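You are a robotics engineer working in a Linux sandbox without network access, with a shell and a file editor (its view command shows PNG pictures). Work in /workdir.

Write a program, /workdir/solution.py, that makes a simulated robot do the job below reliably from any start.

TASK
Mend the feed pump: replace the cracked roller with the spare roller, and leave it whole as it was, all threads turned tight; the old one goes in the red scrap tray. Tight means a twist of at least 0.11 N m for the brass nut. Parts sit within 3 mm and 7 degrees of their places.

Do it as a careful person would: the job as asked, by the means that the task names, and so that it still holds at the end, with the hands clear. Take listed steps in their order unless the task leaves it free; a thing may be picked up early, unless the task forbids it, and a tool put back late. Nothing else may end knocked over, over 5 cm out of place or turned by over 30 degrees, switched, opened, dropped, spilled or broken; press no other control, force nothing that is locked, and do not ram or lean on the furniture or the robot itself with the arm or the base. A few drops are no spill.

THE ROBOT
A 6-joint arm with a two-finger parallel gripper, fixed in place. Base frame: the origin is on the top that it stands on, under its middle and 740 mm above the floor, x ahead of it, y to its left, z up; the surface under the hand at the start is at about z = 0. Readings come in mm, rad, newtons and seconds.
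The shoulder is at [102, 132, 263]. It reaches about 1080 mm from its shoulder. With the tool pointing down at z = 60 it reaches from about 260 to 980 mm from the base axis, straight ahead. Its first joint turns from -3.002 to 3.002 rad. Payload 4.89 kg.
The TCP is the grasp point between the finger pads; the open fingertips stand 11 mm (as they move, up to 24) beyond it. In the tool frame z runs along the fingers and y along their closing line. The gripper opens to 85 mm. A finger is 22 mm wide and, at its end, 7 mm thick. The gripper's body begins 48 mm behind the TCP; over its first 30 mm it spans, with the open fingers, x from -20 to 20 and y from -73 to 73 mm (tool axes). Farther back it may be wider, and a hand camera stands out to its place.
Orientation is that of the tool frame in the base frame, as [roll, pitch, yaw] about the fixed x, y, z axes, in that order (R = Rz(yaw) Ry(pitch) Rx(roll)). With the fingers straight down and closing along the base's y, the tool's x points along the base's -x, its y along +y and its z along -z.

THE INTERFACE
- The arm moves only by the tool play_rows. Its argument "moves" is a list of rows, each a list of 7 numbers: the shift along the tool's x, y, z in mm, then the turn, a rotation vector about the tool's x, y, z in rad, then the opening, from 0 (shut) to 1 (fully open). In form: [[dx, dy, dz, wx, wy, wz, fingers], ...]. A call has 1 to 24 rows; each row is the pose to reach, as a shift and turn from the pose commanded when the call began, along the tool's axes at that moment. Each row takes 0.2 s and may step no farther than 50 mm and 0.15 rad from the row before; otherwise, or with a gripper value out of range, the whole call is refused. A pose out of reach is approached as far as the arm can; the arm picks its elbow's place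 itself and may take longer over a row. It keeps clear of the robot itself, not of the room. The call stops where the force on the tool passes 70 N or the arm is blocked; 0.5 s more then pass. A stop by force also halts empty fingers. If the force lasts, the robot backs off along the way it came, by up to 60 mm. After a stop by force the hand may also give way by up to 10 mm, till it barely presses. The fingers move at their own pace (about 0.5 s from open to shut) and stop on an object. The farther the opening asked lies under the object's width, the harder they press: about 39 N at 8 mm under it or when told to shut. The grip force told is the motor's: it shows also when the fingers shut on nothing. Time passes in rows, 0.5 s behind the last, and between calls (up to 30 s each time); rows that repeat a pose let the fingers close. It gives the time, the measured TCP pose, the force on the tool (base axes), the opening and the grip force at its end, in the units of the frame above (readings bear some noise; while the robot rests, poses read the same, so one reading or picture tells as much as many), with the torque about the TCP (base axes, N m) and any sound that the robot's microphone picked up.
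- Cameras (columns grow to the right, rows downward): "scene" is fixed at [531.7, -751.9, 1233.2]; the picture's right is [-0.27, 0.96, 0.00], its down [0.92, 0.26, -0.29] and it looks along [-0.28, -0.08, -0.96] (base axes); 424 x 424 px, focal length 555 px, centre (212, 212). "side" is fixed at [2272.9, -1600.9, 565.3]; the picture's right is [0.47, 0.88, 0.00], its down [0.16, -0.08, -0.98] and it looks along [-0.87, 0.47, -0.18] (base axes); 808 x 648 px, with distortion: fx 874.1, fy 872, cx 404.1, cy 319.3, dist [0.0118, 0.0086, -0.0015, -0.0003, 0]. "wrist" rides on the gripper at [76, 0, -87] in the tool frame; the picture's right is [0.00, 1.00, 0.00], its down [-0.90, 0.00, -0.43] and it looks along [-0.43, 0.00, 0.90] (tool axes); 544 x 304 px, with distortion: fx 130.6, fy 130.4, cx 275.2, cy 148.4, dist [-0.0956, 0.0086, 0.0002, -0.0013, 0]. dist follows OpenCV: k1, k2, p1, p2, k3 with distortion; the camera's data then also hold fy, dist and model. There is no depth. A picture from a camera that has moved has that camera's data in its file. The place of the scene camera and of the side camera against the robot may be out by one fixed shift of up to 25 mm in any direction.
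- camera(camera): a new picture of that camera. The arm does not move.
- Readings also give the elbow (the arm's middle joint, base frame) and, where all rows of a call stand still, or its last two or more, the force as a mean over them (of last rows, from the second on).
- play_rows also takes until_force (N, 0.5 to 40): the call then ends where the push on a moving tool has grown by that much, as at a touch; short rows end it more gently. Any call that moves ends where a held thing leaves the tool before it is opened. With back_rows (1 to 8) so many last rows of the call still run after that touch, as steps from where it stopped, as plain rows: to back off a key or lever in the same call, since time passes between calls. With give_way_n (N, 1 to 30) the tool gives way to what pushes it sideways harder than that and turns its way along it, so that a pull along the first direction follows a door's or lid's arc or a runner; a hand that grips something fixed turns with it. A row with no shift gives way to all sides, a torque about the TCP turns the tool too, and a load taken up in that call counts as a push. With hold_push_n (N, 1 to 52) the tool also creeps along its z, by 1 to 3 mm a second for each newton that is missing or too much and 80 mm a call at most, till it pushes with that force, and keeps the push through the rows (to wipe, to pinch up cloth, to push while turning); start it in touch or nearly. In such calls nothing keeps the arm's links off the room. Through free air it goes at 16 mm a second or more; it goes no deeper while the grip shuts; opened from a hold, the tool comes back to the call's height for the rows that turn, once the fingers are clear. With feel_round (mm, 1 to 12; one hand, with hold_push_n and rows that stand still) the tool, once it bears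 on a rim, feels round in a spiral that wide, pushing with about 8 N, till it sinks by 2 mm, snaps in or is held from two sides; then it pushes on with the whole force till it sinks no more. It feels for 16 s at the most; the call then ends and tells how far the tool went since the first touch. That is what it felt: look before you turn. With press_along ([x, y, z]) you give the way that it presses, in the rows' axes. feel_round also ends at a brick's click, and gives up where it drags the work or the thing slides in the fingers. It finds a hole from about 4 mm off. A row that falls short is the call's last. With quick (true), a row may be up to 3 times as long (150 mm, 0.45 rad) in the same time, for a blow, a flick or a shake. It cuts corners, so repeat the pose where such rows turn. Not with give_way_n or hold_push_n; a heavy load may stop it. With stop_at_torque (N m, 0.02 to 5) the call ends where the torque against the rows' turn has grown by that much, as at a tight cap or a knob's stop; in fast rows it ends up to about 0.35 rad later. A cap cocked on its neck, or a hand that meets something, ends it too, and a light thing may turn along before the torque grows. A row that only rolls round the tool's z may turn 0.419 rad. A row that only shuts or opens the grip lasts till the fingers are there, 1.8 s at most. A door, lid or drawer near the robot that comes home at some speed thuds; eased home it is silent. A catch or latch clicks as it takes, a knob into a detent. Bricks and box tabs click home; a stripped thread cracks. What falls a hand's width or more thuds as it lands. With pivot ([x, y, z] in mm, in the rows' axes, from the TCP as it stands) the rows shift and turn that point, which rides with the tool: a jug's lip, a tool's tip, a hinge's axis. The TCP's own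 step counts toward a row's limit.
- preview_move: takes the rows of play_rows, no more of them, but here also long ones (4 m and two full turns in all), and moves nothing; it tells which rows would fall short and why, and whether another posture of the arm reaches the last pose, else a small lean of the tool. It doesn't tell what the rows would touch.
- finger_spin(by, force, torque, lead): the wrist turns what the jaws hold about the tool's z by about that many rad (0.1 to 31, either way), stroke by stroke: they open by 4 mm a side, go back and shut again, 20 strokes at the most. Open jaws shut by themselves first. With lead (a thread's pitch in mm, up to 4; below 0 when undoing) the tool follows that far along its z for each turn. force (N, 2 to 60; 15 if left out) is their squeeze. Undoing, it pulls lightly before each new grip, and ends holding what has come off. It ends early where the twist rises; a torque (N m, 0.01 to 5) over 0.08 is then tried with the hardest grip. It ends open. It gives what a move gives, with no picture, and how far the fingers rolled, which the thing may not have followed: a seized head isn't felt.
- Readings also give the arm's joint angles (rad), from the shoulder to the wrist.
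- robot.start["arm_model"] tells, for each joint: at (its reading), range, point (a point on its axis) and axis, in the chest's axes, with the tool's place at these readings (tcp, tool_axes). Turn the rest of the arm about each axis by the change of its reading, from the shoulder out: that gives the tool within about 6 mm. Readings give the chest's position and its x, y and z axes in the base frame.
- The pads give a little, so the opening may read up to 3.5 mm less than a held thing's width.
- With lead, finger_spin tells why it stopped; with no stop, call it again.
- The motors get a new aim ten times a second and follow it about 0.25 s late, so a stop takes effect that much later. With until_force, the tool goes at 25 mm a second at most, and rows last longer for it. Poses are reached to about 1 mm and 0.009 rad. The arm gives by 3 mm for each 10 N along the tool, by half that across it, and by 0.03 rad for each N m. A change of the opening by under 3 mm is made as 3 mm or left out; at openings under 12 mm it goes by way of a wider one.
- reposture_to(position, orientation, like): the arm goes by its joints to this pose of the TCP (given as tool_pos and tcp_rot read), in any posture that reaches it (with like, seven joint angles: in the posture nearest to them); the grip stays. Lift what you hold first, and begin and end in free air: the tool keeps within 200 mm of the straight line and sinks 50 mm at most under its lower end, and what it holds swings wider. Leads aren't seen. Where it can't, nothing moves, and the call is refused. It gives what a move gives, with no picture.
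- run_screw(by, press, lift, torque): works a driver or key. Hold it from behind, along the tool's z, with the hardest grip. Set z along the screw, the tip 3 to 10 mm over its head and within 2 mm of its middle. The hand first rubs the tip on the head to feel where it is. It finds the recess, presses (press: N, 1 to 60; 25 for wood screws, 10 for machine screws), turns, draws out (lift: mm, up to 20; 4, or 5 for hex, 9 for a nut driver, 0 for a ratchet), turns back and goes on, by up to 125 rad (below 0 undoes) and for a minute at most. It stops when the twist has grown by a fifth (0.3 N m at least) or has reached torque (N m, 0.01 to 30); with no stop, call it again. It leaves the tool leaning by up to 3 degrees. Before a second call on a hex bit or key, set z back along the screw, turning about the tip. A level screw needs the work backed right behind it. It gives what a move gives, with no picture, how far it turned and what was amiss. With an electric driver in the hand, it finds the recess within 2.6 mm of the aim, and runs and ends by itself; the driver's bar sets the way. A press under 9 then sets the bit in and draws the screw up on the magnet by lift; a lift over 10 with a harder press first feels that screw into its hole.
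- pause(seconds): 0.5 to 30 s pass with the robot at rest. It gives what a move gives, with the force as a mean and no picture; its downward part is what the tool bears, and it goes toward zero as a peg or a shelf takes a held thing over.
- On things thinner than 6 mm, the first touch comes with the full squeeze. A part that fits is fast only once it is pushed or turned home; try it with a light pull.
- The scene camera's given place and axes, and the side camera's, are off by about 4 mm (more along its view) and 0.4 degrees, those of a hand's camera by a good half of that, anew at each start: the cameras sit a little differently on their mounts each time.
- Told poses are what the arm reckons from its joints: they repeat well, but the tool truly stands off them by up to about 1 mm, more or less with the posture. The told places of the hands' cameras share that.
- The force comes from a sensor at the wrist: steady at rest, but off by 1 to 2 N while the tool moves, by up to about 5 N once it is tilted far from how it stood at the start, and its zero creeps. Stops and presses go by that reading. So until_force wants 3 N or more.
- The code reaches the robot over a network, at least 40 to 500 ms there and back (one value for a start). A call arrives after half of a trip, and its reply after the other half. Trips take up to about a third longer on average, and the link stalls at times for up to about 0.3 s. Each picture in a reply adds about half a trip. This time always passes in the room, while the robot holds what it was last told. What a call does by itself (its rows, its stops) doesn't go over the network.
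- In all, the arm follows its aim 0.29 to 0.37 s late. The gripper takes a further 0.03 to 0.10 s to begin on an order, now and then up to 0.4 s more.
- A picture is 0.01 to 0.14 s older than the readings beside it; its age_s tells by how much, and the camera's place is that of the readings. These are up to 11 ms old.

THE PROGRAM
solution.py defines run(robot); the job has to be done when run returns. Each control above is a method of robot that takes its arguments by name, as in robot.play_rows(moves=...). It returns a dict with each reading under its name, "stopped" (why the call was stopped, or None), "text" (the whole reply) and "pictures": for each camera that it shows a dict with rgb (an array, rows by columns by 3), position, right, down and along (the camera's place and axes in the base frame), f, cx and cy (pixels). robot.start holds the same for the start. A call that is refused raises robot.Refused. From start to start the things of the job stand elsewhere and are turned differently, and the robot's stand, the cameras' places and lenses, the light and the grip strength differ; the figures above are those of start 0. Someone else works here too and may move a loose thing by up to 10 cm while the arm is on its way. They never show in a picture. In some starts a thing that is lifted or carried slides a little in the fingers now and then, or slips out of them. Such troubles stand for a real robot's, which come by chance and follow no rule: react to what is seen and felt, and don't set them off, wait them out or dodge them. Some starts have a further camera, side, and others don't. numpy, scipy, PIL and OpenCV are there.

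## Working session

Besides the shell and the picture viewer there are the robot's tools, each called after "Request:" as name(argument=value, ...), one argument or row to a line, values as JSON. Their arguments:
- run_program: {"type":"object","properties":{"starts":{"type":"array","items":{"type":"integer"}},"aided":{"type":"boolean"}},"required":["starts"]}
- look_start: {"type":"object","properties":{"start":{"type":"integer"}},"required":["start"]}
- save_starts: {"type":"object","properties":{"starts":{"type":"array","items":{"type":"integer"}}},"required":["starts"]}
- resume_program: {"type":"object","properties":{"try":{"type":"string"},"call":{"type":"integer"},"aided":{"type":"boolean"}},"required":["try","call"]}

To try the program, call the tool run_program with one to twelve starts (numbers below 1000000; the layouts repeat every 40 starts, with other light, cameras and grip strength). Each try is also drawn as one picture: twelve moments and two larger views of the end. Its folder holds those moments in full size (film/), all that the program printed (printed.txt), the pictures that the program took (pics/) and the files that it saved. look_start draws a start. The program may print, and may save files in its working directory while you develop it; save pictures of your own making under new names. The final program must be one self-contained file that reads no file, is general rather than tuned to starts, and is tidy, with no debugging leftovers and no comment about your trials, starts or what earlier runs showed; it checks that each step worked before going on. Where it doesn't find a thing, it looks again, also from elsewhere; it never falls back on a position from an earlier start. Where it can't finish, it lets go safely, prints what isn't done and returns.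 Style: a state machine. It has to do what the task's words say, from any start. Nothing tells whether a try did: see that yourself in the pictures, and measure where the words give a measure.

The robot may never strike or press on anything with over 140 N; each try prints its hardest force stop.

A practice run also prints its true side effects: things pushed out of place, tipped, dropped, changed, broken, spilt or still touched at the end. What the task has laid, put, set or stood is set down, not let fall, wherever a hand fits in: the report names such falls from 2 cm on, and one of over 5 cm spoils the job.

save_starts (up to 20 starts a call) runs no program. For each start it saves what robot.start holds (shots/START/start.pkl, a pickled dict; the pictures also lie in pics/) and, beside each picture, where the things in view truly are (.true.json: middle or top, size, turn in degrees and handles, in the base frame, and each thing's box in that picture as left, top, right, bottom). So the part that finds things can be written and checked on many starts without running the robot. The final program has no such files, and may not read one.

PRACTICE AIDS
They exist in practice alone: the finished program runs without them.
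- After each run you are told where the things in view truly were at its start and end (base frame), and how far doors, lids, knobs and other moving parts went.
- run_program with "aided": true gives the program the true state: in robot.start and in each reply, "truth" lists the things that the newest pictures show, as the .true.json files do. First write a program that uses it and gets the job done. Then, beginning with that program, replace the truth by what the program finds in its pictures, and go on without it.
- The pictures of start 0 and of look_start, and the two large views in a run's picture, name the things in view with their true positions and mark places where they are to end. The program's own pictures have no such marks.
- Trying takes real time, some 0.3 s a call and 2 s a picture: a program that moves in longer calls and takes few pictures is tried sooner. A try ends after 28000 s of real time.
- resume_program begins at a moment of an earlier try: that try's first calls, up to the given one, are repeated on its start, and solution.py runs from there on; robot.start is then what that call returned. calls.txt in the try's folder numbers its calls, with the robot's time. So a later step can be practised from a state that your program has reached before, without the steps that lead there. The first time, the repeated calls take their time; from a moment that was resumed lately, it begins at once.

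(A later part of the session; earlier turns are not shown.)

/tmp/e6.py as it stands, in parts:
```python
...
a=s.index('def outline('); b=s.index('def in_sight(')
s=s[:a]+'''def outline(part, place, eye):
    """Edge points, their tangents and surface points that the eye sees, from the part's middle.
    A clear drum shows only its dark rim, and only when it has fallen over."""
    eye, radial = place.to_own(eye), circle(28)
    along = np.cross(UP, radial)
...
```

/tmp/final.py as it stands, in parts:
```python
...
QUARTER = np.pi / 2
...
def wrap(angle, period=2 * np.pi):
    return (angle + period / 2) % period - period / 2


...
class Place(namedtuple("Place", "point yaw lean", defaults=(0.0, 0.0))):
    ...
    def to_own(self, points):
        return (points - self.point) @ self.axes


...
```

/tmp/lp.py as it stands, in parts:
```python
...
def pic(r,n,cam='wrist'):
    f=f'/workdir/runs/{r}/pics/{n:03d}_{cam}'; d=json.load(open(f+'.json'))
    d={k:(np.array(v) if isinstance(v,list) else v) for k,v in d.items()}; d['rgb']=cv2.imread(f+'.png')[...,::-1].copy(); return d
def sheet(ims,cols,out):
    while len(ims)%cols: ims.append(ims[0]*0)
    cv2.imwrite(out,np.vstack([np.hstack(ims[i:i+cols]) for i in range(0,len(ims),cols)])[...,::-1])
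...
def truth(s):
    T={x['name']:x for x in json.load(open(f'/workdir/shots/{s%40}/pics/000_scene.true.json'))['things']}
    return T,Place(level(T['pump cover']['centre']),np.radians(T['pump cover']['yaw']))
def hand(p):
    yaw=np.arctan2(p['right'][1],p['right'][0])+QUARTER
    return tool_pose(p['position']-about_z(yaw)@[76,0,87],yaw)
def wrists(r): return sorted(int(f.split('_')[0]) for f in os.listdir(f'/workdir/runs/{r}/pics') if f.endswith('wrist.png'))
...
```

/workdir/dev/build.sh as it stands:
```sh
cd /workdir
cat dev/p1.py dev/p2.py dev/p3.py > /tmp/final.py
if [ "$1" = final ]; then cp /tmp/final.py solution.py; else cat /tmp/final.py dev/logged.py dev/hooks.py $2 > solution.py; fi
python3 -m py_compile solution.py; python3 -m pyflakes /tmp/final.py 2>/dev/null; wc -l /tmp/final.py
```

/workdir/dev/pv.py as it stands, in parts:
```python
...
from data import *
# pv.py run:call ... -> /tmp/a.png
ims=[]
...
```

Request:
run_program(
  starts=[0,1,2,3,4,5,6,7,9,10,13,16],
  aided=true,
)

```text
start 0: the program ran to its end; ended at 83 s after 43 calls; force stops 0; side effects: fp cover on the floor; picture: runs/038_start0/film.png
truly, at the start (base frame, mm): spare roller middle [64.0, -834.0, 10.0], turned -148.0 degrees; roller retainer middle [215.0, -766.0, 95.0], turned 0.0 degrees; brass nut middle [215.0, -760.0, 110.0], turned 0.0 degrees; pump cover middle [215.0, -760.0, 98.0], turned 0.0 degrees; cracked roller middle [215.0, -783.0, 77.0], turned 0.0 degrees; red scrap tray inside top [485.0, -765.0, 4.0], turned 0.0 degrees; thumb nut middle [447.0, -200.0, 8.0], turned 180.0 degrees
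truly, at the end (base frame, mm): spare roller middle [64.0, -834.0, 10.0], turned -148.0 degrees; roller retainer middle [215.0, -765.0, 95.0], turned 0.0 degrees; brass nut middle [215.0, -760.0, 110.0], turned 0.0 degrees; pump cover middle [-258.0, -324.0, -689.0], turned 138.0 degrees; cracked roller middle [215.0, -783.0, 77.0], turned 0.0 degrees; red scrap tray inside top [485.0, -765.0, 4.0], turned 0.0 degrees; feed pump middle [215.0, -766.0, 57.0], turned 0.0 degrees; scrap tray middle [485.0, -765.0, 11.0], turned 0.0 degrees; fermenter leaflet middle [380.0, -564.0, 133.0], turned 180.0 degrees; pump leaflet middle [-70.0, -555.0, 133.0], turned 2.0 degrees

start 1: the program ran to its end; ended at 411 s after 180 calls; force stops 0; side effects: fp cover on the floor; picture: runs/038_start1/film.png
truly, at the start (base frame, mm): spare roller middle [554.0, -598.0, 10.0], turned 36.0 degrees; pump roller middle [660.0, -399.0, 77.0], turned 45.0 degrees; pump roller middle [632.0, -427.0, 77.0], turned 45.0 degrees; roller retainer middle [658.0, -425.0, 95.0], turned 45.0 degrees; brass nut middle [654.0, -421.0, 110.0], turned 45.0 degrees; pump cover middle [654.0, -421.0, 98.0], turned 45.0 degrees; cracked roller middle [670.0, -437.0, 77.0], turned 45.0 degrees; red scrap tray inside top [848.0, -234.0, 4.0], turned 45.0 degrees; air sparger middle [312.0, -275.0, 71.0], turned -135.0 degrees; acidity probe middle [278.0, -308.0, 61.0], turned -135.0 degrees; harvest tube middle [261.0, -257.0, 63.0], turned -135.0 degrees; oxygen probe middle [244.0, -342.0, 61.0], turned -135.0 degrees; stirrer shaft middle [227.0, -291.0, 72.0], turned -135.0 degrees; temperature probe middle [210.0, -376.0, 61.0], turned -135.0 degrees; exhaust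 condenser middle [193.0, -325.0, 54.0], turned -135.0 degrees; probe holder middle [244.0, -308.0, 18.0], turned -135.0 degrees
truly, at the end (base frame, mm): spare roller middle [554.0, -598.0, 10.0], turned 36.0 degrees; pump roller middle [660.0, -399.0, 77.0], turned 45.0 degrees; pump roller middle [632.0, -426.0, 77.0], turned 42.0 degrees; roller retainer middle [658.0, -425.0, 95.0], turned 45.0 degrees; brass nut middle [654.0, -421.0, 110.0], turned 45.0 degrees; pump cover middle [1167.0, -381.0, -697.0], turned 72.0 degrees; cracked roller middle [671.0, -437.0, 77.0], turned 45.0 degrees; red scrap tray inside top [848.0, -234.0, 4.0], turned 45.0 degrees; feed pump middle [658.0, -425.0, 57.0], turned 45.0 degrees; scrap tray middle [848.0, -234.0, 11.0], turned 45.0 degrees; fermenter leaflet middle [632.0, -165.0, 133.0], turned -135.0 degrees; pump leaflet middle [342.0, -527.0, 133.0], turned 42.0 degrees

start 2: the program ran to its end; ended at 63 s after 41 calls; force stops 0; side effects: fp cover on the floor; picture: runs/038_start2/film.png
truly, at the start (base frame, mm): spare roller middle [64.0, -795.0, 10.0], turned 118.0 degrees; pump roller middle [285.0, -698.0, 77.0], turned 0.0 degrees; pump roller middle [245.0, -698.0, 77.0], turned 0.0 degrees; roller retainer middle [265.0, -715.0, 95.0], turned 0.0 degrees; brass nut middle [265.0, -710.0, 110.0], turned 0.0 degrees; pump cover middle [265.0, -710.0, 98.0], turned 0.0 degrees; cracked roller middle [265.0, -733.0, 77.0], turned 0.0 degrees; red scrap tray inside top [535.0, -715.0, 4.0], turned 0.0 degrees; fermenter leaflet middle [430.0, -513.0, 133.0], turned 180.0 degrees; air sparger middle [126.0, -365.0, 71.0], turned 180.0 degrees; fermenter vessel middle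 [255.0, -250.0, 68.0], turned -180.0 degrees; harvest tube middle [103.0, -316.0, 63.0], turned -180.0 degrees; head plate middle [565.0, -295.0, 16.0], turned 180.0 degrees; acidity probe middle [79.0, -364.0, 61.0], turned 180.0 degrees; stirrer shaft middle [55.0, -316.0, 72.0], turned -180.0 degrees; feed pump middle [265.0, -716.0, 57.0], turned 0.0 degrees
truly, at the end (base frame, mm): spare roller middle [64.0, -795.0, 10.0], turned 118.0 degrees; pump roller middle [285.0, -698.0, 77.0], turned 0.0 degrees; pump roller middle [245.0, -698.0, 77.0], turned 0.0 degrees; roller retainer middle [265.0, -715.0, 95.0], turned 0.0 degrees; brass nut middle [265.0, -710.0, 110.0], turned 0.0 degrees; pump cover middle [-205.0, -189.0, -696.0], turned -103.0 degrees; cracked roller middle [265.0, -733.0, 77.0], turned 0.0 degrees; red scrap tray inside top [535.0, -715.0, 4.0], turned 0.0 degrees; feed pump middle [265.0, -716.0, 57.0], turned 0.0 degrees; scrap tray middle [535.0, -715.0, 11.0], turned 0.0 degrees; fermenter leaflet middle [430.0, -513.0, 133.0], turned 180.0 degrees; pump leaflet middle [-28.0, -534.0, 133.0], turned 0.0 degrees

start 3: the program ran to its end; ended at 433 s after 178 calls; force stops 0; side effects: none; picture: runs/038_start3/film.png
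truly, at the start (base frame, mm): spare roller middle [805.0, -43.0, 10.0], turned 43.0 degrees; pump roller middle [748.0, 185.0, 77.0], turned 90.0 degrees; pump roller middle [748.0, 145.0, 77.0], turned 90.0 degrees; roller retainer middle [766.0, 165.0, 95.0], turned 90.0 degrees; brass nut middle [760.0, 165.0, 110.0], turned 90.0 degrees; pump cover middle [760.0, 165.0, 98.0], turned 90.0 degrees; cracked roller middle [783.0, 165.0, 77.0], turned 90.0 degrees; red scrap tray inside top [765.0, 435.0, 4.0], turned 90.0 degrees; head plate middle [345.0, 465.0, 16.0], turned -90.0 degrees; thumb nut middle [200.0, 397.0, 8.0], turned -90.0 degrees; fermenter leaflet middle [564.0, 330.0, 133.0], turned -90.0 degrees; fermenter vessel middle [300.0, 155.0, 68.0], turned -90.0 degrees; impeller middle [172.0, 215.0, 9.0], turned -90.0 degrees
truly, at the end (base frame, mm): spare roller middle [805.0, -43.0, 10.0], turned 43.0 degrees; pump roller middle [749.0, 185.0, 77.0], turned 90.0 degrees; pump roller middle [749.0, 145.0, 77.0], turned 88.0 degrees; roller retainer middle [766.0, 165.0, 95.0], turned 90.0 degrees; brass nut middle [760.0, 165.0, 110.0], turned 90.0 degrees; pump cover middle [1062.0, -204.0, 43.0], turned 11.0 degrees; cracked roller middle [783.0, 165.0, 77.0], turned 93.0 degrees; red scrap tray inside top [765.0, 435.0, 4.0], turned 90.0 degrees

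start 4: the program crashed; ended at 50 s after 36 calls; force stops 0; side effects: none; picture: runs/038_start4/film.png
truly, at the start (base frame, mm): spare roller middle [903.0, 107.0, 10.0], turned -76.0 degrees; pump roller middle [749.0, 185.0, 77.0], turned 90.0 degrees; pump roller middle [749.0, 145.0, 77.0], turned 90.0 degrees; roller retainer middle [766.0, 165.0, 95.0], turned 90.0 degrees; brass nut middle [760.0, 165.0, 110.0], turned 90.0 degrees; pump cover middle [760.0, 165.0, 98.0], turned 90.0 degrees; cracked roller middle [783.0, 165.0, 77.0], turned 90.0 degrees; red scrap tray inside top [765.0, 435.0, 4.0], turned 90.0 degrees; fermenter leaflet middle [564.0, 330.0, 133.0], turned -90.0 degrees; air sparger middle [415.0, 26.0, 71.0], turned -90.0 degrees; feed pump middle [766.0, 165.0, 57.0], turned 90.0 degrees; harvest tube middle [366.0, 3.0, 63.0], turned -90.0 degrees; acidity probe middle [414.0, -21.0, 61.0], turned -90.0 degrees; fermenter vessel middle [300.0, 155.0, 68.0], turned -90.0 degrees; oxygen probe middle [414.0, -69.0, 61.0], turned -90.0 degrees; stirrer shaft middle [366.0, -45.0, 72.0], turned -90.0 degrees
truly, at the end (base frame, mm): spare roller middle [903.0, 107.0, 10.0], turned -76.0 degrees; pump roller middle [748.0, 185.0, 77.0], turned 90.0 degrees; pump roller middle [748.0, 145.0, 77.0], turned 90.0 degrees; roller retainer middle [765.0, 165.0, 95.0], turned 90.0 degrees; brass nut middle [760.0, 165.0, 110.0], turned 90.0 degrees; pump cover middle [760.0, 165.0, 99.0], turned 91.0 degrees; cracked roller middle [783.0, 165.0, 77.0], turned 90.0 degrees; red scrap tray inside top [765.0, 435.0, 4.0], turned 90.0 degrees; feed pump middle [766.0, 165.0, 57.0], turned 90.0 degrees; fermenter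 leaflet middle [564.0, 330.0, 133.0], turned -90.0 degrees; scrap tray middle [765.0, 435.0, 11.0], turned 90.0 degrees; pump leaflet middle [637.0, -135.0, 133.0], turned 86.0 degrees; air sparger middle [415.0, 26.0, 71.0], turned -90.0 degrees
Traceback (most recent call last):
  File "solution.py", line 1530, in run
    job.take(COVER, job.sight(COVER)); job.lift_out()
                                       ~~~~~~~~~~~~^^
  File "solution.py", line 1352, in lift_out
    raise Trouble(f"the {part.name} was lost ({stopped})")
<run_path>.Trouble: the cover was lost (stopped in row 10: the held thing left the tool; the commanded pose is now the measured one)

start 5: the program ran to its end; ended at 507 s after 235 calls; force stops 0; side effects: none; picture: runs/038_start5/film.png
truly, at the start (base frame, mm): spare roller middle [100.0, -885.0, 10.0], turned 31.0 degrees; pump roller middle [185.0, -749.0, 77.0], turned 0.0 degrees; roller retainer middle [165.0, -766.0, 95.0], turned 0.0 degrees; brass nut middle [165.0, -760.0, 110.0], turned 0.0 degrees; pump cover middle [165.0, -760.0, 98.0], turned 0.0 degrees; cracked roller middle [165.0, -783.0, 77.0], turned 0.0 degrees; red scrap tray inside top [435.0, -765.0, 4.0], turned 0.0 degrees; thumb nut middle [397.0, -200.0, 8.0], turned 180.0 degrees
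truly, at the end (base frame, mm): spare roller middle [100.0, -885.0, 10.0], turned 31.0 degrees; pump roller middle [185.0, -748.0, 77.0], turned 0.0 degrees; roller retainer middle [165.0, -765.0, 95.0], turned 0.0 degrees; brass nut middle [165.0, -760.0, 110.0], turned 0.0 degrees; pump cover middle [-61.0, -1075.0, 51.0], turned -42.0 degrees; cracked roller middle [165.0, -783.0, 77.0], turned 0.0 degrees; red scrap tray inside top [435.0, -765.0, 4.0], turned 0.0 degrees; feed pump middle [165.0, -766.0, 57.0], turned 0.0 degrees; pump leaflet middle [-114.0, -560.0, 133.0], turned -2.0 degrees; scrap tray middle [435.0, -765.0, 11.0], turned 0.0 degrees

start 6: the program ran to its end; ended at 315 s after 140 calls; force stops 0; side effects: fp cover on the floor; picture: runs/038_start6/film.png
truly, at the start (base frame, mm): spare roller middle [527.0, -645.0, 10.0], turned -78.0 degrees; pump roller middle [625.0, -434.0, 77.0], turned 45.0 degrees; pump roller middle [596.0, -462.0, 77.0], turned 45.0 degrees; roller retainer middle [623.0, -460.0, 95.0], turned 45.0 degrees; brass nut middle [619.0, -456.0, 110.0], turned 45.0 degrees; pump cover middle [619.0, -456.0, 98.0], turned 45.0 degrees; cracked roller middle [635.0, -472.0, 77.0], turned 45.0 degrees; red scrap tray inside top [813.0, -269.0, 4.0], turned 45.0 degrees; fermenter leaflet middle [597.0, -201.0, 133.0], turned -135.0 degrees; air sparger middle [277.0, -311.0, 71.0], turned -135.0 degrees; fermenter vessel middle [286.0, -138.0, 68.0], turned -135.0 degrees; harvest tube middle [225.0, -292.0, 63.0], turned -135.0 degrees; acidity probe middle [242.0, -343.0, 61.0], turned -135.0 degrees; head plate middle [537.0, 49.0, 16.0], turned -135.0 degrees; impeller middle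 [238.0, -5.0, 9.0], turned -135.0 degrees; stirrer shaft middle [192.0, -326.0, 72.0], turned -135.0 degrees
truly, at the end (base frame, mm): spare roller middle [527.0, -645.0, 10.0], turned -78.0 degrees; pump roller middle [624.0, -434.0, 77.0], turned 45.0 degrees; pump roller middle [597.0, -462.0, 77.0], turned 45.0 degrees; roller retainer middle [623.0, -460.0, 95.0], turned 45.0 degrees; brass nut middle [619.0, -456.0, 110.0], turned 45.0 degrees; pump cover middle [12.0, -19.0, -697.0], turned 54.0 degrees; cracked roller middle [635.0, -472.0, 77.0], turned 45.0 degrees; red scrap tray inside top [813.0, -269.0, 4.0], turned 45.0 degrees; feed pump middle [623.0, -460.0, 57.0], turned 45.0 degrees; scrap tray middle [813.0, -269.0, 11.0], turned 45.0 degrees; fermenter leaflet middle [597.0, -201.0, 133.0], turned -135.0 degrees; pump leaflet middle [280.0, -525.0, 133.0], turned 41.0 degrees

start 7: the program ran to its end; ended at 520 s after 253 calls; force stops 0; side effects: none; picture: runs/038_start7/film.png
truly, at the start (base frame, mm): spare roller middle [47.0, -860.0, 10.0], turned -165.0 degrees; pump roller middle [185.0, -749.0, 77.0], turned 0.0 degrees; pump roller middle [145.0, -749.0, 77.0], turned 0.0 degrees; roller retainer middle [165.0, -766.0, 95.0], turned 0.0 degrees; brass nut middle [165.0, -760.0, 110.0], turned 0.0 degrees; pump cover middle [165.0, -760.0, 98.0], turned 0.0 degrees; cracked roller middle [165.0, -783.0, 77.0], turned 0.0 degrees; red scrap tray inside top [435.0, -765.0, 4.0], turned 0.0 degrees; air sparger middle [26.0, -415.0, 71.0], turned 180.0 degrees; acidity probe middle [-21.0, -414.0, 61.0], turned 180.0 degrees; harvest tube middle [3.0, -366.0, 63.0], turned -180.0 degrees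; pump leaflet middle [-117.0, -572.0, 133.0], turned -4.0 degrees; oxygen probe middle [-69.0, -414.0, 61.0], turned 180.0 degrees; stirrer shaft middle [-45.0, -366.0, 72.0], turned -180.0 degrees; temperature probe middle [-117.0, -414.0, 61.0], turned 180.0 degrees; exhaust condenser middle [-93.0, -366.0, 54.0], turned -180.0 degrees
truly, at the end (base frame, mm): spare roller middle [47.0, -865.0, 10.0], turned -166.0 degrees; pump roller middle [184.0, -749.0, 77.0], turned 0.0 degrees; pump roller middle [146.0, -748.0, 77.0], turned 1.0 degrees; roller retainer middle [165.0, -765.0, 95.0], turned 0.0 degrees; brass nut middle [165.0, -760.0, 110.0], turned 0.0 degrees; pump cover middle [-309.0, -994.0, 51.0], turned 171.0 degrees; cracked roller middle [165.0, -782.0, 77.0], turned 0.0 degrees; red scrap tray inside top [435.0, -765.0, 4.0], turned 0.0 degrees; pump leaflet middle [-117.0, -572.0, 133.0], turned -4.0 degrees; acidity probe middle [-21.0, -414.0, 61.0], turned 180.0 degrees; exhaust condenser middle [-93.0, -366.0, 54.0], turned -180.0 degrees; feed pump middle [165.0, -766.0, 57.0], turned 0.0 degrees; probe holder middle [-45.0, -390.0, 18.0], turned -180.0 degrees; air sparger middle [26.0, -415.0, 71.0], turned 180.0 degrees; stirrer shaft middle [-45.0, -366.0, 72.0], turned -180.0 degrees; harvest tube middle [3.0, -366.0, 63.0], turned -180.0 degrees

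start 9: the program ran to its end; ended at 149 s after 84 calls; force stops 0; side effects: fp cover on the floor; picture: runs/038_start9/film.png
truly, at the start (base frame, mm): spare roller middle [116.0, -835.0, 10.0], turned 58.0 degrees; pump roller middle [235.0, -749.0, 77.0], turned 0.0 degrees; pump roller middle [195.0, -749.0, 77.0], turned 0.0 degrees; roller retainer middle [215.0, -766.0, 95.0], turned 0.0 degrees; brass nut middle [215.0, -760.0, 110.0], turned 0.0 degrees; pump cover middle [215.0, -760.0, 98.0], turned 0.0 degrees; cracked roller middle [215.0, -783.0, 77.0], turned 0.0 degrees; red scrap tray inside top [485.0, -765.0, 4.0], turned 0.0 degrees; fermenter leaflet middle [380.0, -564.0, 133.0], turned 180.0 degrees; head plate middle [515.0, -345.0, 16.0], turned 180.0 degrees; fermenter vessel middle [205.0, -300.0, 68.0], turned -180.0 degrees; air sparger middle [76.0, -415.0, 71.0], turned 180.0 degrees; thumb nut middle [447.0, -200.0, 8.0], turned 180.0 degrees; harvest tube middle [53.0, -366.0, 63.0], turned -180.0 degrees; feed pump middle [215.0, -766.0, 57.0], turned 0.0 degrees; scrap tray middle [485.0, -765.0, 11.0], turned 0.0 degrees
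truly, at the end (base frame, mm): spare roller middle [116.0, -835.0, 10.0], turned 58.0 degrees; pump roller middle [235.0, -749.0, 77.0], turned 0.0 degrees; pump roller middle [195.0, -748.0, 77.0], turned 0.0 degrees; roller retainer middle [215.0, -766.0, 95.0], turned 0.0 degrees; brass nut middle [215.0, -760.0, 110.0], turned 0.0 degrees; pump cover middle [153.0, -751.0, -697.0], turned -14.0 degrees; cracked roller middle [215.0, -783.0, 77.0], turned 0.0 degrees; red scrap tray inside top [485.0, -765.0, 4.0], turned 0.0 degrees; feed pump middle [215.0, -766.0, 57.0], turned 0.0 degrees; scrap tray middle [485.0, -765.0, 11.0], turned 0.0 degrees; fermenter leaflet middle [380.0, -564.0, 133.0], turned 180.0 degrees; pump leaflet middle [-65.0, -577.0, 133.0], turned 1.0 degrees

start 10: the program ran to its end; ended at 131 s after 64 calls; force stops 0; side effects: none; picture: runs/038_start10/film.png
truly, at the start (base frame, mm): spare roller middle [505.0, -660.0, 10.0], turned 170.0 degrees; pump roller middle [589.0, -469.0, 77.0], turned 45.0 degrees; pump roller middle [561.0, -497.0, 77.0], turned 45.0 degrees; roller retainer middle [587.0, -496.0, 95.0], turned 45.0 degrees; brass nut middle [583.0, -492.0, 110.0], turned 45.0 degrees; pump cover middle [583.0, -492.0, 98.0], turned 45.0 degrees; cracked roller middle [600.0, -508.0, 77.0], turned 45.0 degrees; red scrap tray inside top [778.0, -304.0, 4.0], turned 45.0 degrees; air sparger middle [241.0, -346.0, 71.0], turned -135.0 degrees; harvest tube middle [190.0, -327.0, 63.0], turned -135.0 degrees; acidity probe middle [207.0, -378.0, 61.0], turned -135.0 degrees; oxygen probe middle [173.0, -412.0, 61.0], turned -135.0 degrees; stirrer shaft middle [156.0, -361.0, 72.0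], turned -135.0 degrees; temperature probe middle [139.0, -446.0, 61.0], turned -135.0 degrees; exhaust condenser middle [122.0, -395.0, 54.0], turned -135.0 degrees; probe holder middle [173.0, -378.0, 18.0], turned -135.0 degrees
truly, at the end (base frame, mm): spare roller middle [505.0, -660.0, 10.0], turned 170.0 degrees; pump roller middle [589.0, -469.0, 77.0], turned 45.0 degrees; pump roller middle [561.0, -497.0, 77.0], turned 45.0 degrees; roller retainer middle [587.0, -495.0, 95.0], turned 45.0 degrees; brass nut middle [583.0, -492.0, 110.0], turned 45.0 degrees; pump cover middle [629.0, -740.0, 43.0], turned -16.0 degrees; cracked roller middle [599.0, -508.0, 77.0], turned 45.0 degrees; red scrap tray inside top [778.0, -304.0, 4.0], turned 45.0 degrees; feed pump middle [587.0, -496.0, 57.0], turned 45.0 degrees; pump leaflet middle [272.0, -608.0, 133.0], turned 45.0 degrees; scrap tray middle [778.0, -304.0, 11.0], turned 45.0 degrees

start 13: the program ran to its end; ended at 445 s after 197 calls; force stops 0; side effects: fp cover was dropped, not set down; picture: runs/038_start13/film.png
truly, at the start (base frame, mm): spare roller middle [95.0, -887.0, 10.0], turned -31.0 degrees; pump roller middle [185.0, -749.0, 77.0], turned 0.0 degrees; pump roller middle [145.0, -749.0, 77.0], turned 0.0 degrees; roller retainer middle [165.0, -766.0, 95.0], turned 0.0 degrees; brass nut middle [165.0, -760.0, 110.0], turned 0.0 degrees; pump cover middle [165.0, -760.0, 98.0], turned 0.0 degrees; cracked roller middle [165.0, -783.0, 77.0], turned 0.0 degrees; red scrap tray inside top [435.0, -765.0, 4.0], turned 0.0 degrees; thumb nut middle [397.0, -200.0, 8.0], turned 180.0 degrees
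truly, at the end (base frame, mm): spare roller middle [95.0, -887.0, 10.0], turned -31.0 degrees; pump roller middle [185.0, -749.0, 77.0], turned 2.0 degrees; pump roller middle [145.0, -749.0, 77.0], turned 0.0 degrees; roller retainer middle [165.0, -766.0, 95.0], turned 0.0 degrees; brass nut middle [165.0, -760.0, 110.0], turned 0.0 degrees; pump cover middle [161.0, -994.0, 43.0], turned 41.0 degrees; cracked roller middle [165.0, -783.0, 77.0], turned 0.0 degrees; red scrap tray inside top [435.0, -765.0, 4.0], turned 0.0 degrees; feed pump middle [165.0, -766.0, 57.0], turned 0.0 degrees; pump leaflet middle [-134.0, -595.0, 133.0], turned -4.0 degrees; scrap tray middle [435.0, -765.0, 11.0], turned 0.0 degrees; fermenter leaflet middle [330.0, -564.0, 133.0], turned 180.0 degrees

start 16: the program ran to its end; ended at 153 s after 75 calls; force stops 0; side effects: none; picture: runs/038_start16/film.png
truly, at the start (base frame, mm): spare roller middle [828.0, -1.0, 10.0], turned -59.0 degrees; pump roller middle [748.0, 185.0, 77.0], turned 90.0 degrees; roller retainer middle [766.0, 165.0, 95.0], turned 90.0 degrees; brass nut middle [760.0, 165.0, 110.0], turned 90.0 degrees; pump cover middle [760.0, 165.0, 98.0], turned 90.0 degrees; cracked roller middle [783.0, 165.0, 77.0], turned 90.0 degrees; red scrap tray inside top [765.0, 435.0, 4.0], turned 90.0 degrees; thumb nut middle [200.0, 397.0, 8.0], turned -90.0 degrees; head plate middle [345.0, 465.0, 16.0], turned -90.0 degrees; fermenter leaflet middle [564.0, 330.0, 133.0], turned -90.0 degrees; fermenter vessel middle [300.0, 155.0, 68.0], turned -90.0 degrees; impeller middle [172.0, 215.0, 9.0], turned -90.0 degrees; spacer sleeve middle [165.0, 150.0, 10.0], turned -90.0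 degrees; air sparger middle [415.0, 26.0, 71.0], turned -90.0 degrees; harvest tube middle [366.0, 3.0, 63.0], turned -90.0 degrees
truly, at the end (base frame, mm): spare roller middle [828.0, -1.0, 10.0], turned -59.0 degrees; pump roller middle [748.0, 185.0, 77.0], turned 90.0 degrees; pump roller middle [748.0, 145.0, 77.0], turned 90.0 degrees; roller retainer middle [765.0, 165.0, 95.0], turned 90.0 degrees; brass nut middle [760.0, 165.0, 110.0], turned 90.0 degrees; pump cover middle [1067.0, 230.0, 43.0], turned 126.0 degrees; cracked roller middle [783.0, 165.0, 77.0], turned 90.0 degrees; red scrap tray inside top [765.0, 435.0, 4.0], turned 90.0 degrees; feed pump middle [766.0, 165.0, 57.0], turned 90.0 degrees; scrap tray middle [765.0, 435.0, 11.0], turned 90.0 degrees; fermenter leaflet middle [564.0, 330.0, 133.0], turned -90.0 degrees; pump leaflet middle [584.0, -109.0, 133.0], turned 91.0 degrees
```

```bash
cd /workdir; sh dev/build.sh final; for d in runs/038_*; do [ -f $d/drops.txt ] && sed "s/^/$(basename $d | sed 's/038_start//'): /" $d/drops.txt; done | sort -k2,2n -k3,3n -k4,4n | cut -c1-150
```

```text
1428 /tmp/final.py
1: 180 10 40 -34 -1 113 21 - [the cover was not felt to touc] ok
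6: 180 10 40 -24 -1 112 19 - [the cover was not felt to touc] ok
5: 180 10 80 -297 30 43 180 - [the cover was not felt to touc] ok
13: 180 10 90 -249 -1 43 156 - ok
3: 180 10 90 -454 55 43 0 - [the cover was not felt to touc] ok
7: 180 10 100 -275 23 43 180 - [the cover was not felt to touc] [the cover is no longer where i] ok
1: 180 32 64 -26 -2 112 19 - [the cover was not felt to touc] ok
7: 180 32 64 -33 0 113 21 - [the cover was not felt to touc] ok
5: 180 32 128 -337 -43 43 156 - ok
9: 225 10 40 -19 -14 112 19 - [the cover was not felt to touc] ok
6: 225 10 50 -28 -24 115 24 - [the cover was not felt to touc] ok
7: 225 10 50 -26 -34 115 24 - [the cover was not felt to touc] ok
3: 225 10 80 -366 -300 43 0 - [the cover was not felt to touc] [the fingers did not close on t] [the fingers did not close on t] [the fingers did not 
10: 225 10 90 -143 -212 43 156 - [the cover was not felt to touc] [there is no room for the arm] [there is no room for the arm] [there is no room for 
1: 225 10 90 -243 -261 51 90 - [the cover was not felt to touc] ok
5: 225 10 90 -224 -319 51 90 - [the cover was not felt to touc] [there is no room for the arm] [the fingers did not close on t] [there is no room for 
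13: 225 10 100 -255 -248 51 90 - [the cover was not felt to touc] ok
2: 270 10 60 -467 518 -696 159 - floor
0: 270 10 70 -472 430 -689 90 - floor
16: 270 10 70 64 -316 43 156 - [the cover was not felt to touc] [the arm stopped on its way dow] [there is no room for the arm] [there is no room for 
1: 270 10 70 393 -336 -697 156 - floor
7: 270 10 90 -474 -236 51 90 - [the cover was not felt to touc] [there is no room for the arm] [there is no room for the arm] [there is no room for th
6: 270 10 110 -116 741 -697 156 - floor
13: 270 10 120 1 -235 43 156 - [the cover was not felt to touc] [there is no room for the arm] [there is no room for the arm] [there is no room for th
9: 270 10 120 -60 8 -697 0 - floor
```

```bash
cd /workdir; awk 'length>120' solution.py; python3 dev/sim.py '[0,16,33]' 0.5 '[0]' v 2>&1 | cut -c1-220; sed -n '/def search/,/def seat/p' solution.py
```

```text
0/0 ok  5s cov,-300,-40 bra,-80,-120 ret,40,-120 cra,260,-19 MOVED,ret,88,-105 Gret,1.2,-0.2 ret,-140,-60 ARM 8 HAND 13  
16/0 ok  3s cov,-320,-40 bra,-100,-100 ret,160,-60 cra,260,-19 MOVED,ret,201,-113 MOVED,bra,-114,-191 ARM 24 HAND 13  
33/0 ok  3s cov,-300,-40 bra,-140,-40 ret,-100,-120 cra,260,-19 MOVED,spa,110,11 Gspa,0.8,0.35 MOVED,bra,-195,-68 MOVED,cov,-337,-5 ARM 17 HAND 13  
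    def search(self, part):
        """Look closely at each likely spot, as seen from one side after the other."""
        bench, tried = self.bench, []
        for vantage in VANTAGES:
            spots = self.likely_spots(self.look_down(bench.frame.to_base(vantage), 0), part)
            for spot in [spot for spot in spots if all(apart(spot, other) > 6 for other in tried)][:4]:
                tried.append(spot)
                with contextlib.suppress(NoRoom):
                    if self.measure(part, spot, 80, 12):
                        return bench.loose[part]
        raise Trouble(f"the {part.name} is not to be seen")

    def likely_spots(self, view, part):
        return self.bench.likely_spots(view, part, hand_spheres(self.arm.pose, self.arm.width))

    def measure(self, part, point, height, reach, scope=130.0):
        """Look down on a point from a height; tells whether the part is found. If it shows aside
        of the point, within scope, it is looked at again from right above."""
        view = self.look_down(level(point, self.bench.floor(point) + part.rest()), height)
        self.bench.loose.pop(part, None)
        if self.recognise(view, part, point, reach):
            return True
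        aside = [spot for spot in self.likely_spots(view, part) if apart(spot, point) < scope]
        return any(self.recognise(view, part, spot, 12)
                   and self.measure(part, self.bench.loose[part].point, height, 12, 0) for spot in aside[:3])

    def recognise(self, view, part, point, reach):
        """Tells whether the picture shows the loose part near a point, and notes its place."""
        seen = match_loose(view, part, point, self.bench.floor(point), reach)
        if not seen.sure or self.bench.mistaken(part, seen.place.point):
            return False
        self.bench.loose[part] = seen.place.end_towards(self.nut_top) if part is NUT else seen.place
        return True

    def locate(self, part):
        """Measure a loose part where it was last seen; search for it if it is not there."""
        loose = self.bench.loose
        return loose[part] if part in loose and self.measure(part, loose[part].point, 45, 8) else self.search(part)

    def seat(self, part):
```

Request:
run_program(
  starts=[4016],
  aided=true,
)

```text
start 4016: the program ran to its end; ended at 553 s after 295 calls; force stops 0; side effects: none; picture: runs/039_start4016/film.png
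truly, at the start (base frame, mm): spare roller middle [828.0, -1.0, 10.0], turned -59.0 degrees; pump roller middle [749.0, 185.0, 77.0], turned 90.0 degrees; roller retainer middle [766.0, 165.0, 95.0], turned 90.0 degrees; brass nut middle [760.0, 165.0, 110.0], turned 90.0 degrees; pump cover middle [760.0, 165.0, 98.0], turned 90.0 degrees; cracked roller middle [783.0, 165.0, 77.0], turned 90.0 degrees; red scrap tray inside top [765.0, 435.0, 4.0], turned 90.0 degrees; head plate middle [345.0, 465.0, 16.0], turned -90.0 degrees; thumb nut middle [200.0, 397.0, 8.0], turned -90.0 degrees; fermenter leaflet middle [564.0, 330.0, 133.0], turned -90.0 degrees; impeller middle [172.0, 215.0, 9.0], turned -90.0 degrees; fermenter vessel middle [300.0, 155.0, 68.0], turned -90.0 degrees; spacer sleeve middle [165.0, 150.0, 10.0], turned -90.0 degrees
truly, at the end (base frame, mm): spare roller middle [783.0, 165.0, 77.0], turned -58.0 degrees; pump roller middle [748.0, 185.0, 77.0], turned 91.0 degrees; roller retainer middle [758.0, 160.0, 95.0], turned -30.0 degrees; brass nut middle [760.0, 165.0, 110.0], turned 168.0 degrees; pump cover middle [760.0, 165.0, 98.0], turned 90.0 degrees; cracked roller middle [777.0, 423.0, 14.0], turned 68.0 degrees; red scrap tray inside top [765.0, 435.0, 4.0], turned 90.0 degrees; feed pump middle [766.0, 165.0, 57.0], turned 90.0 degrees; fermenter leaflet middle [564.0, 330.0, 133.0], turned -90.0 degrees; scrap tray middle [765.0, 435.0, 11.0], turned 90.0 degrees; pump leaflet middle [582.0, -111.0, 133.0], turned 90.0 degrees
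The pump is mended.
```

```bash
cd /workdir; cat > /tmp/a.py <<'EOF'
exec(open('/tmp/lp.py').read())
r='039_start4016'; T,F=truth(4016)
L=[(n,F.to_own(pic(r,n)['position']).round().astype(int).tolist(),round(np.degrees(wrap(hand(pic(r,n))[3]-F.yaw-QUARTER)))) for n in wrists(r) if n>90]
print(L)
sel=[n for n,p,y in L if p[0]>60 and p[1]<0 and p[2]<260][:8]
ims=[]
for n in sel:
    im=pic(r,n)['rgb']; cv2.putText(im,str(n),(5,20),0,0.7,(255,255,0),2); ims.append(im)
sheet(ims,2,'/tmp/a.png')
EOF
python3 /tmp/a.py; grep -l "" runs/03[06]_*/printed.txt | wc -l
```

```text
[(139, [-102, -100, 137], 0), (141, [0, -1, 225], 0), (145, [0, 76, 241], -1), (161, [159, -60, 138], -1), (164, [0, 0, 207], -1), (166, [0, 0, 207], -1), (169, [-1, 53, 241], 0), (183, [268, -4, 153], 0), (192, [258, -19, 144], 0), (194, [1, 0, 207], 0), (196, [-167, -69, 141], 0), (200, [-167, 7, 148], 0), (217, [-2, -1, 207], 0), (220, [-2, 0, 207], 0), (222, [158, -61, 139], -1), (224, [228, -48, 179], 0), (227, [157, -52, 135], 45), (240, [158, -61, 138], 0), (243, [177, 12, 150], -15), (252, [0, 75, 251], -1), (260, [-1, -1, 224], 0), (262, [-1, -1, 225], 0), (264, [-103, -101, 136], 0), (267, [-102, -24, 143], 0), (312, [0, -2, 238], 0), (314, [0, -1, 240], 0), (316, [-321, -39, 209], 0), (319, [-322, 39, 216], 0), (338, [0, -1, 298], 0)]
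24
```

View /tmp/a.png

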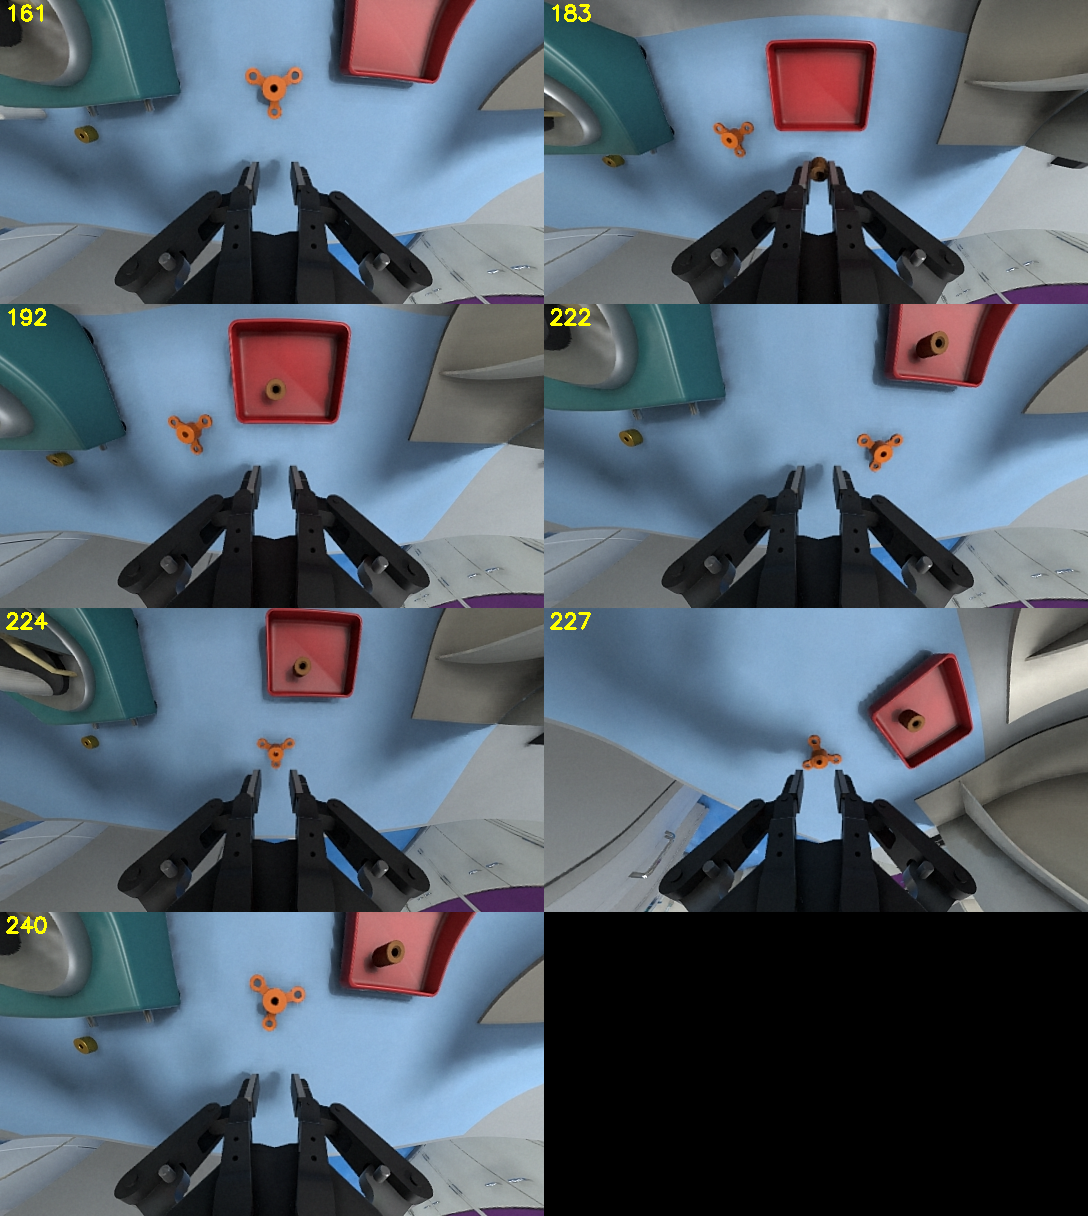

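```bash
cd /workdir; cmp solution.py /tmp/final.py && mkdir -p dev/bak5 && cp dev/p?.py solution.py dev/bak5/ && md5sum solution.py
```

```text
73ae15b643063cc90bb4dc085d273974  solution.py
```

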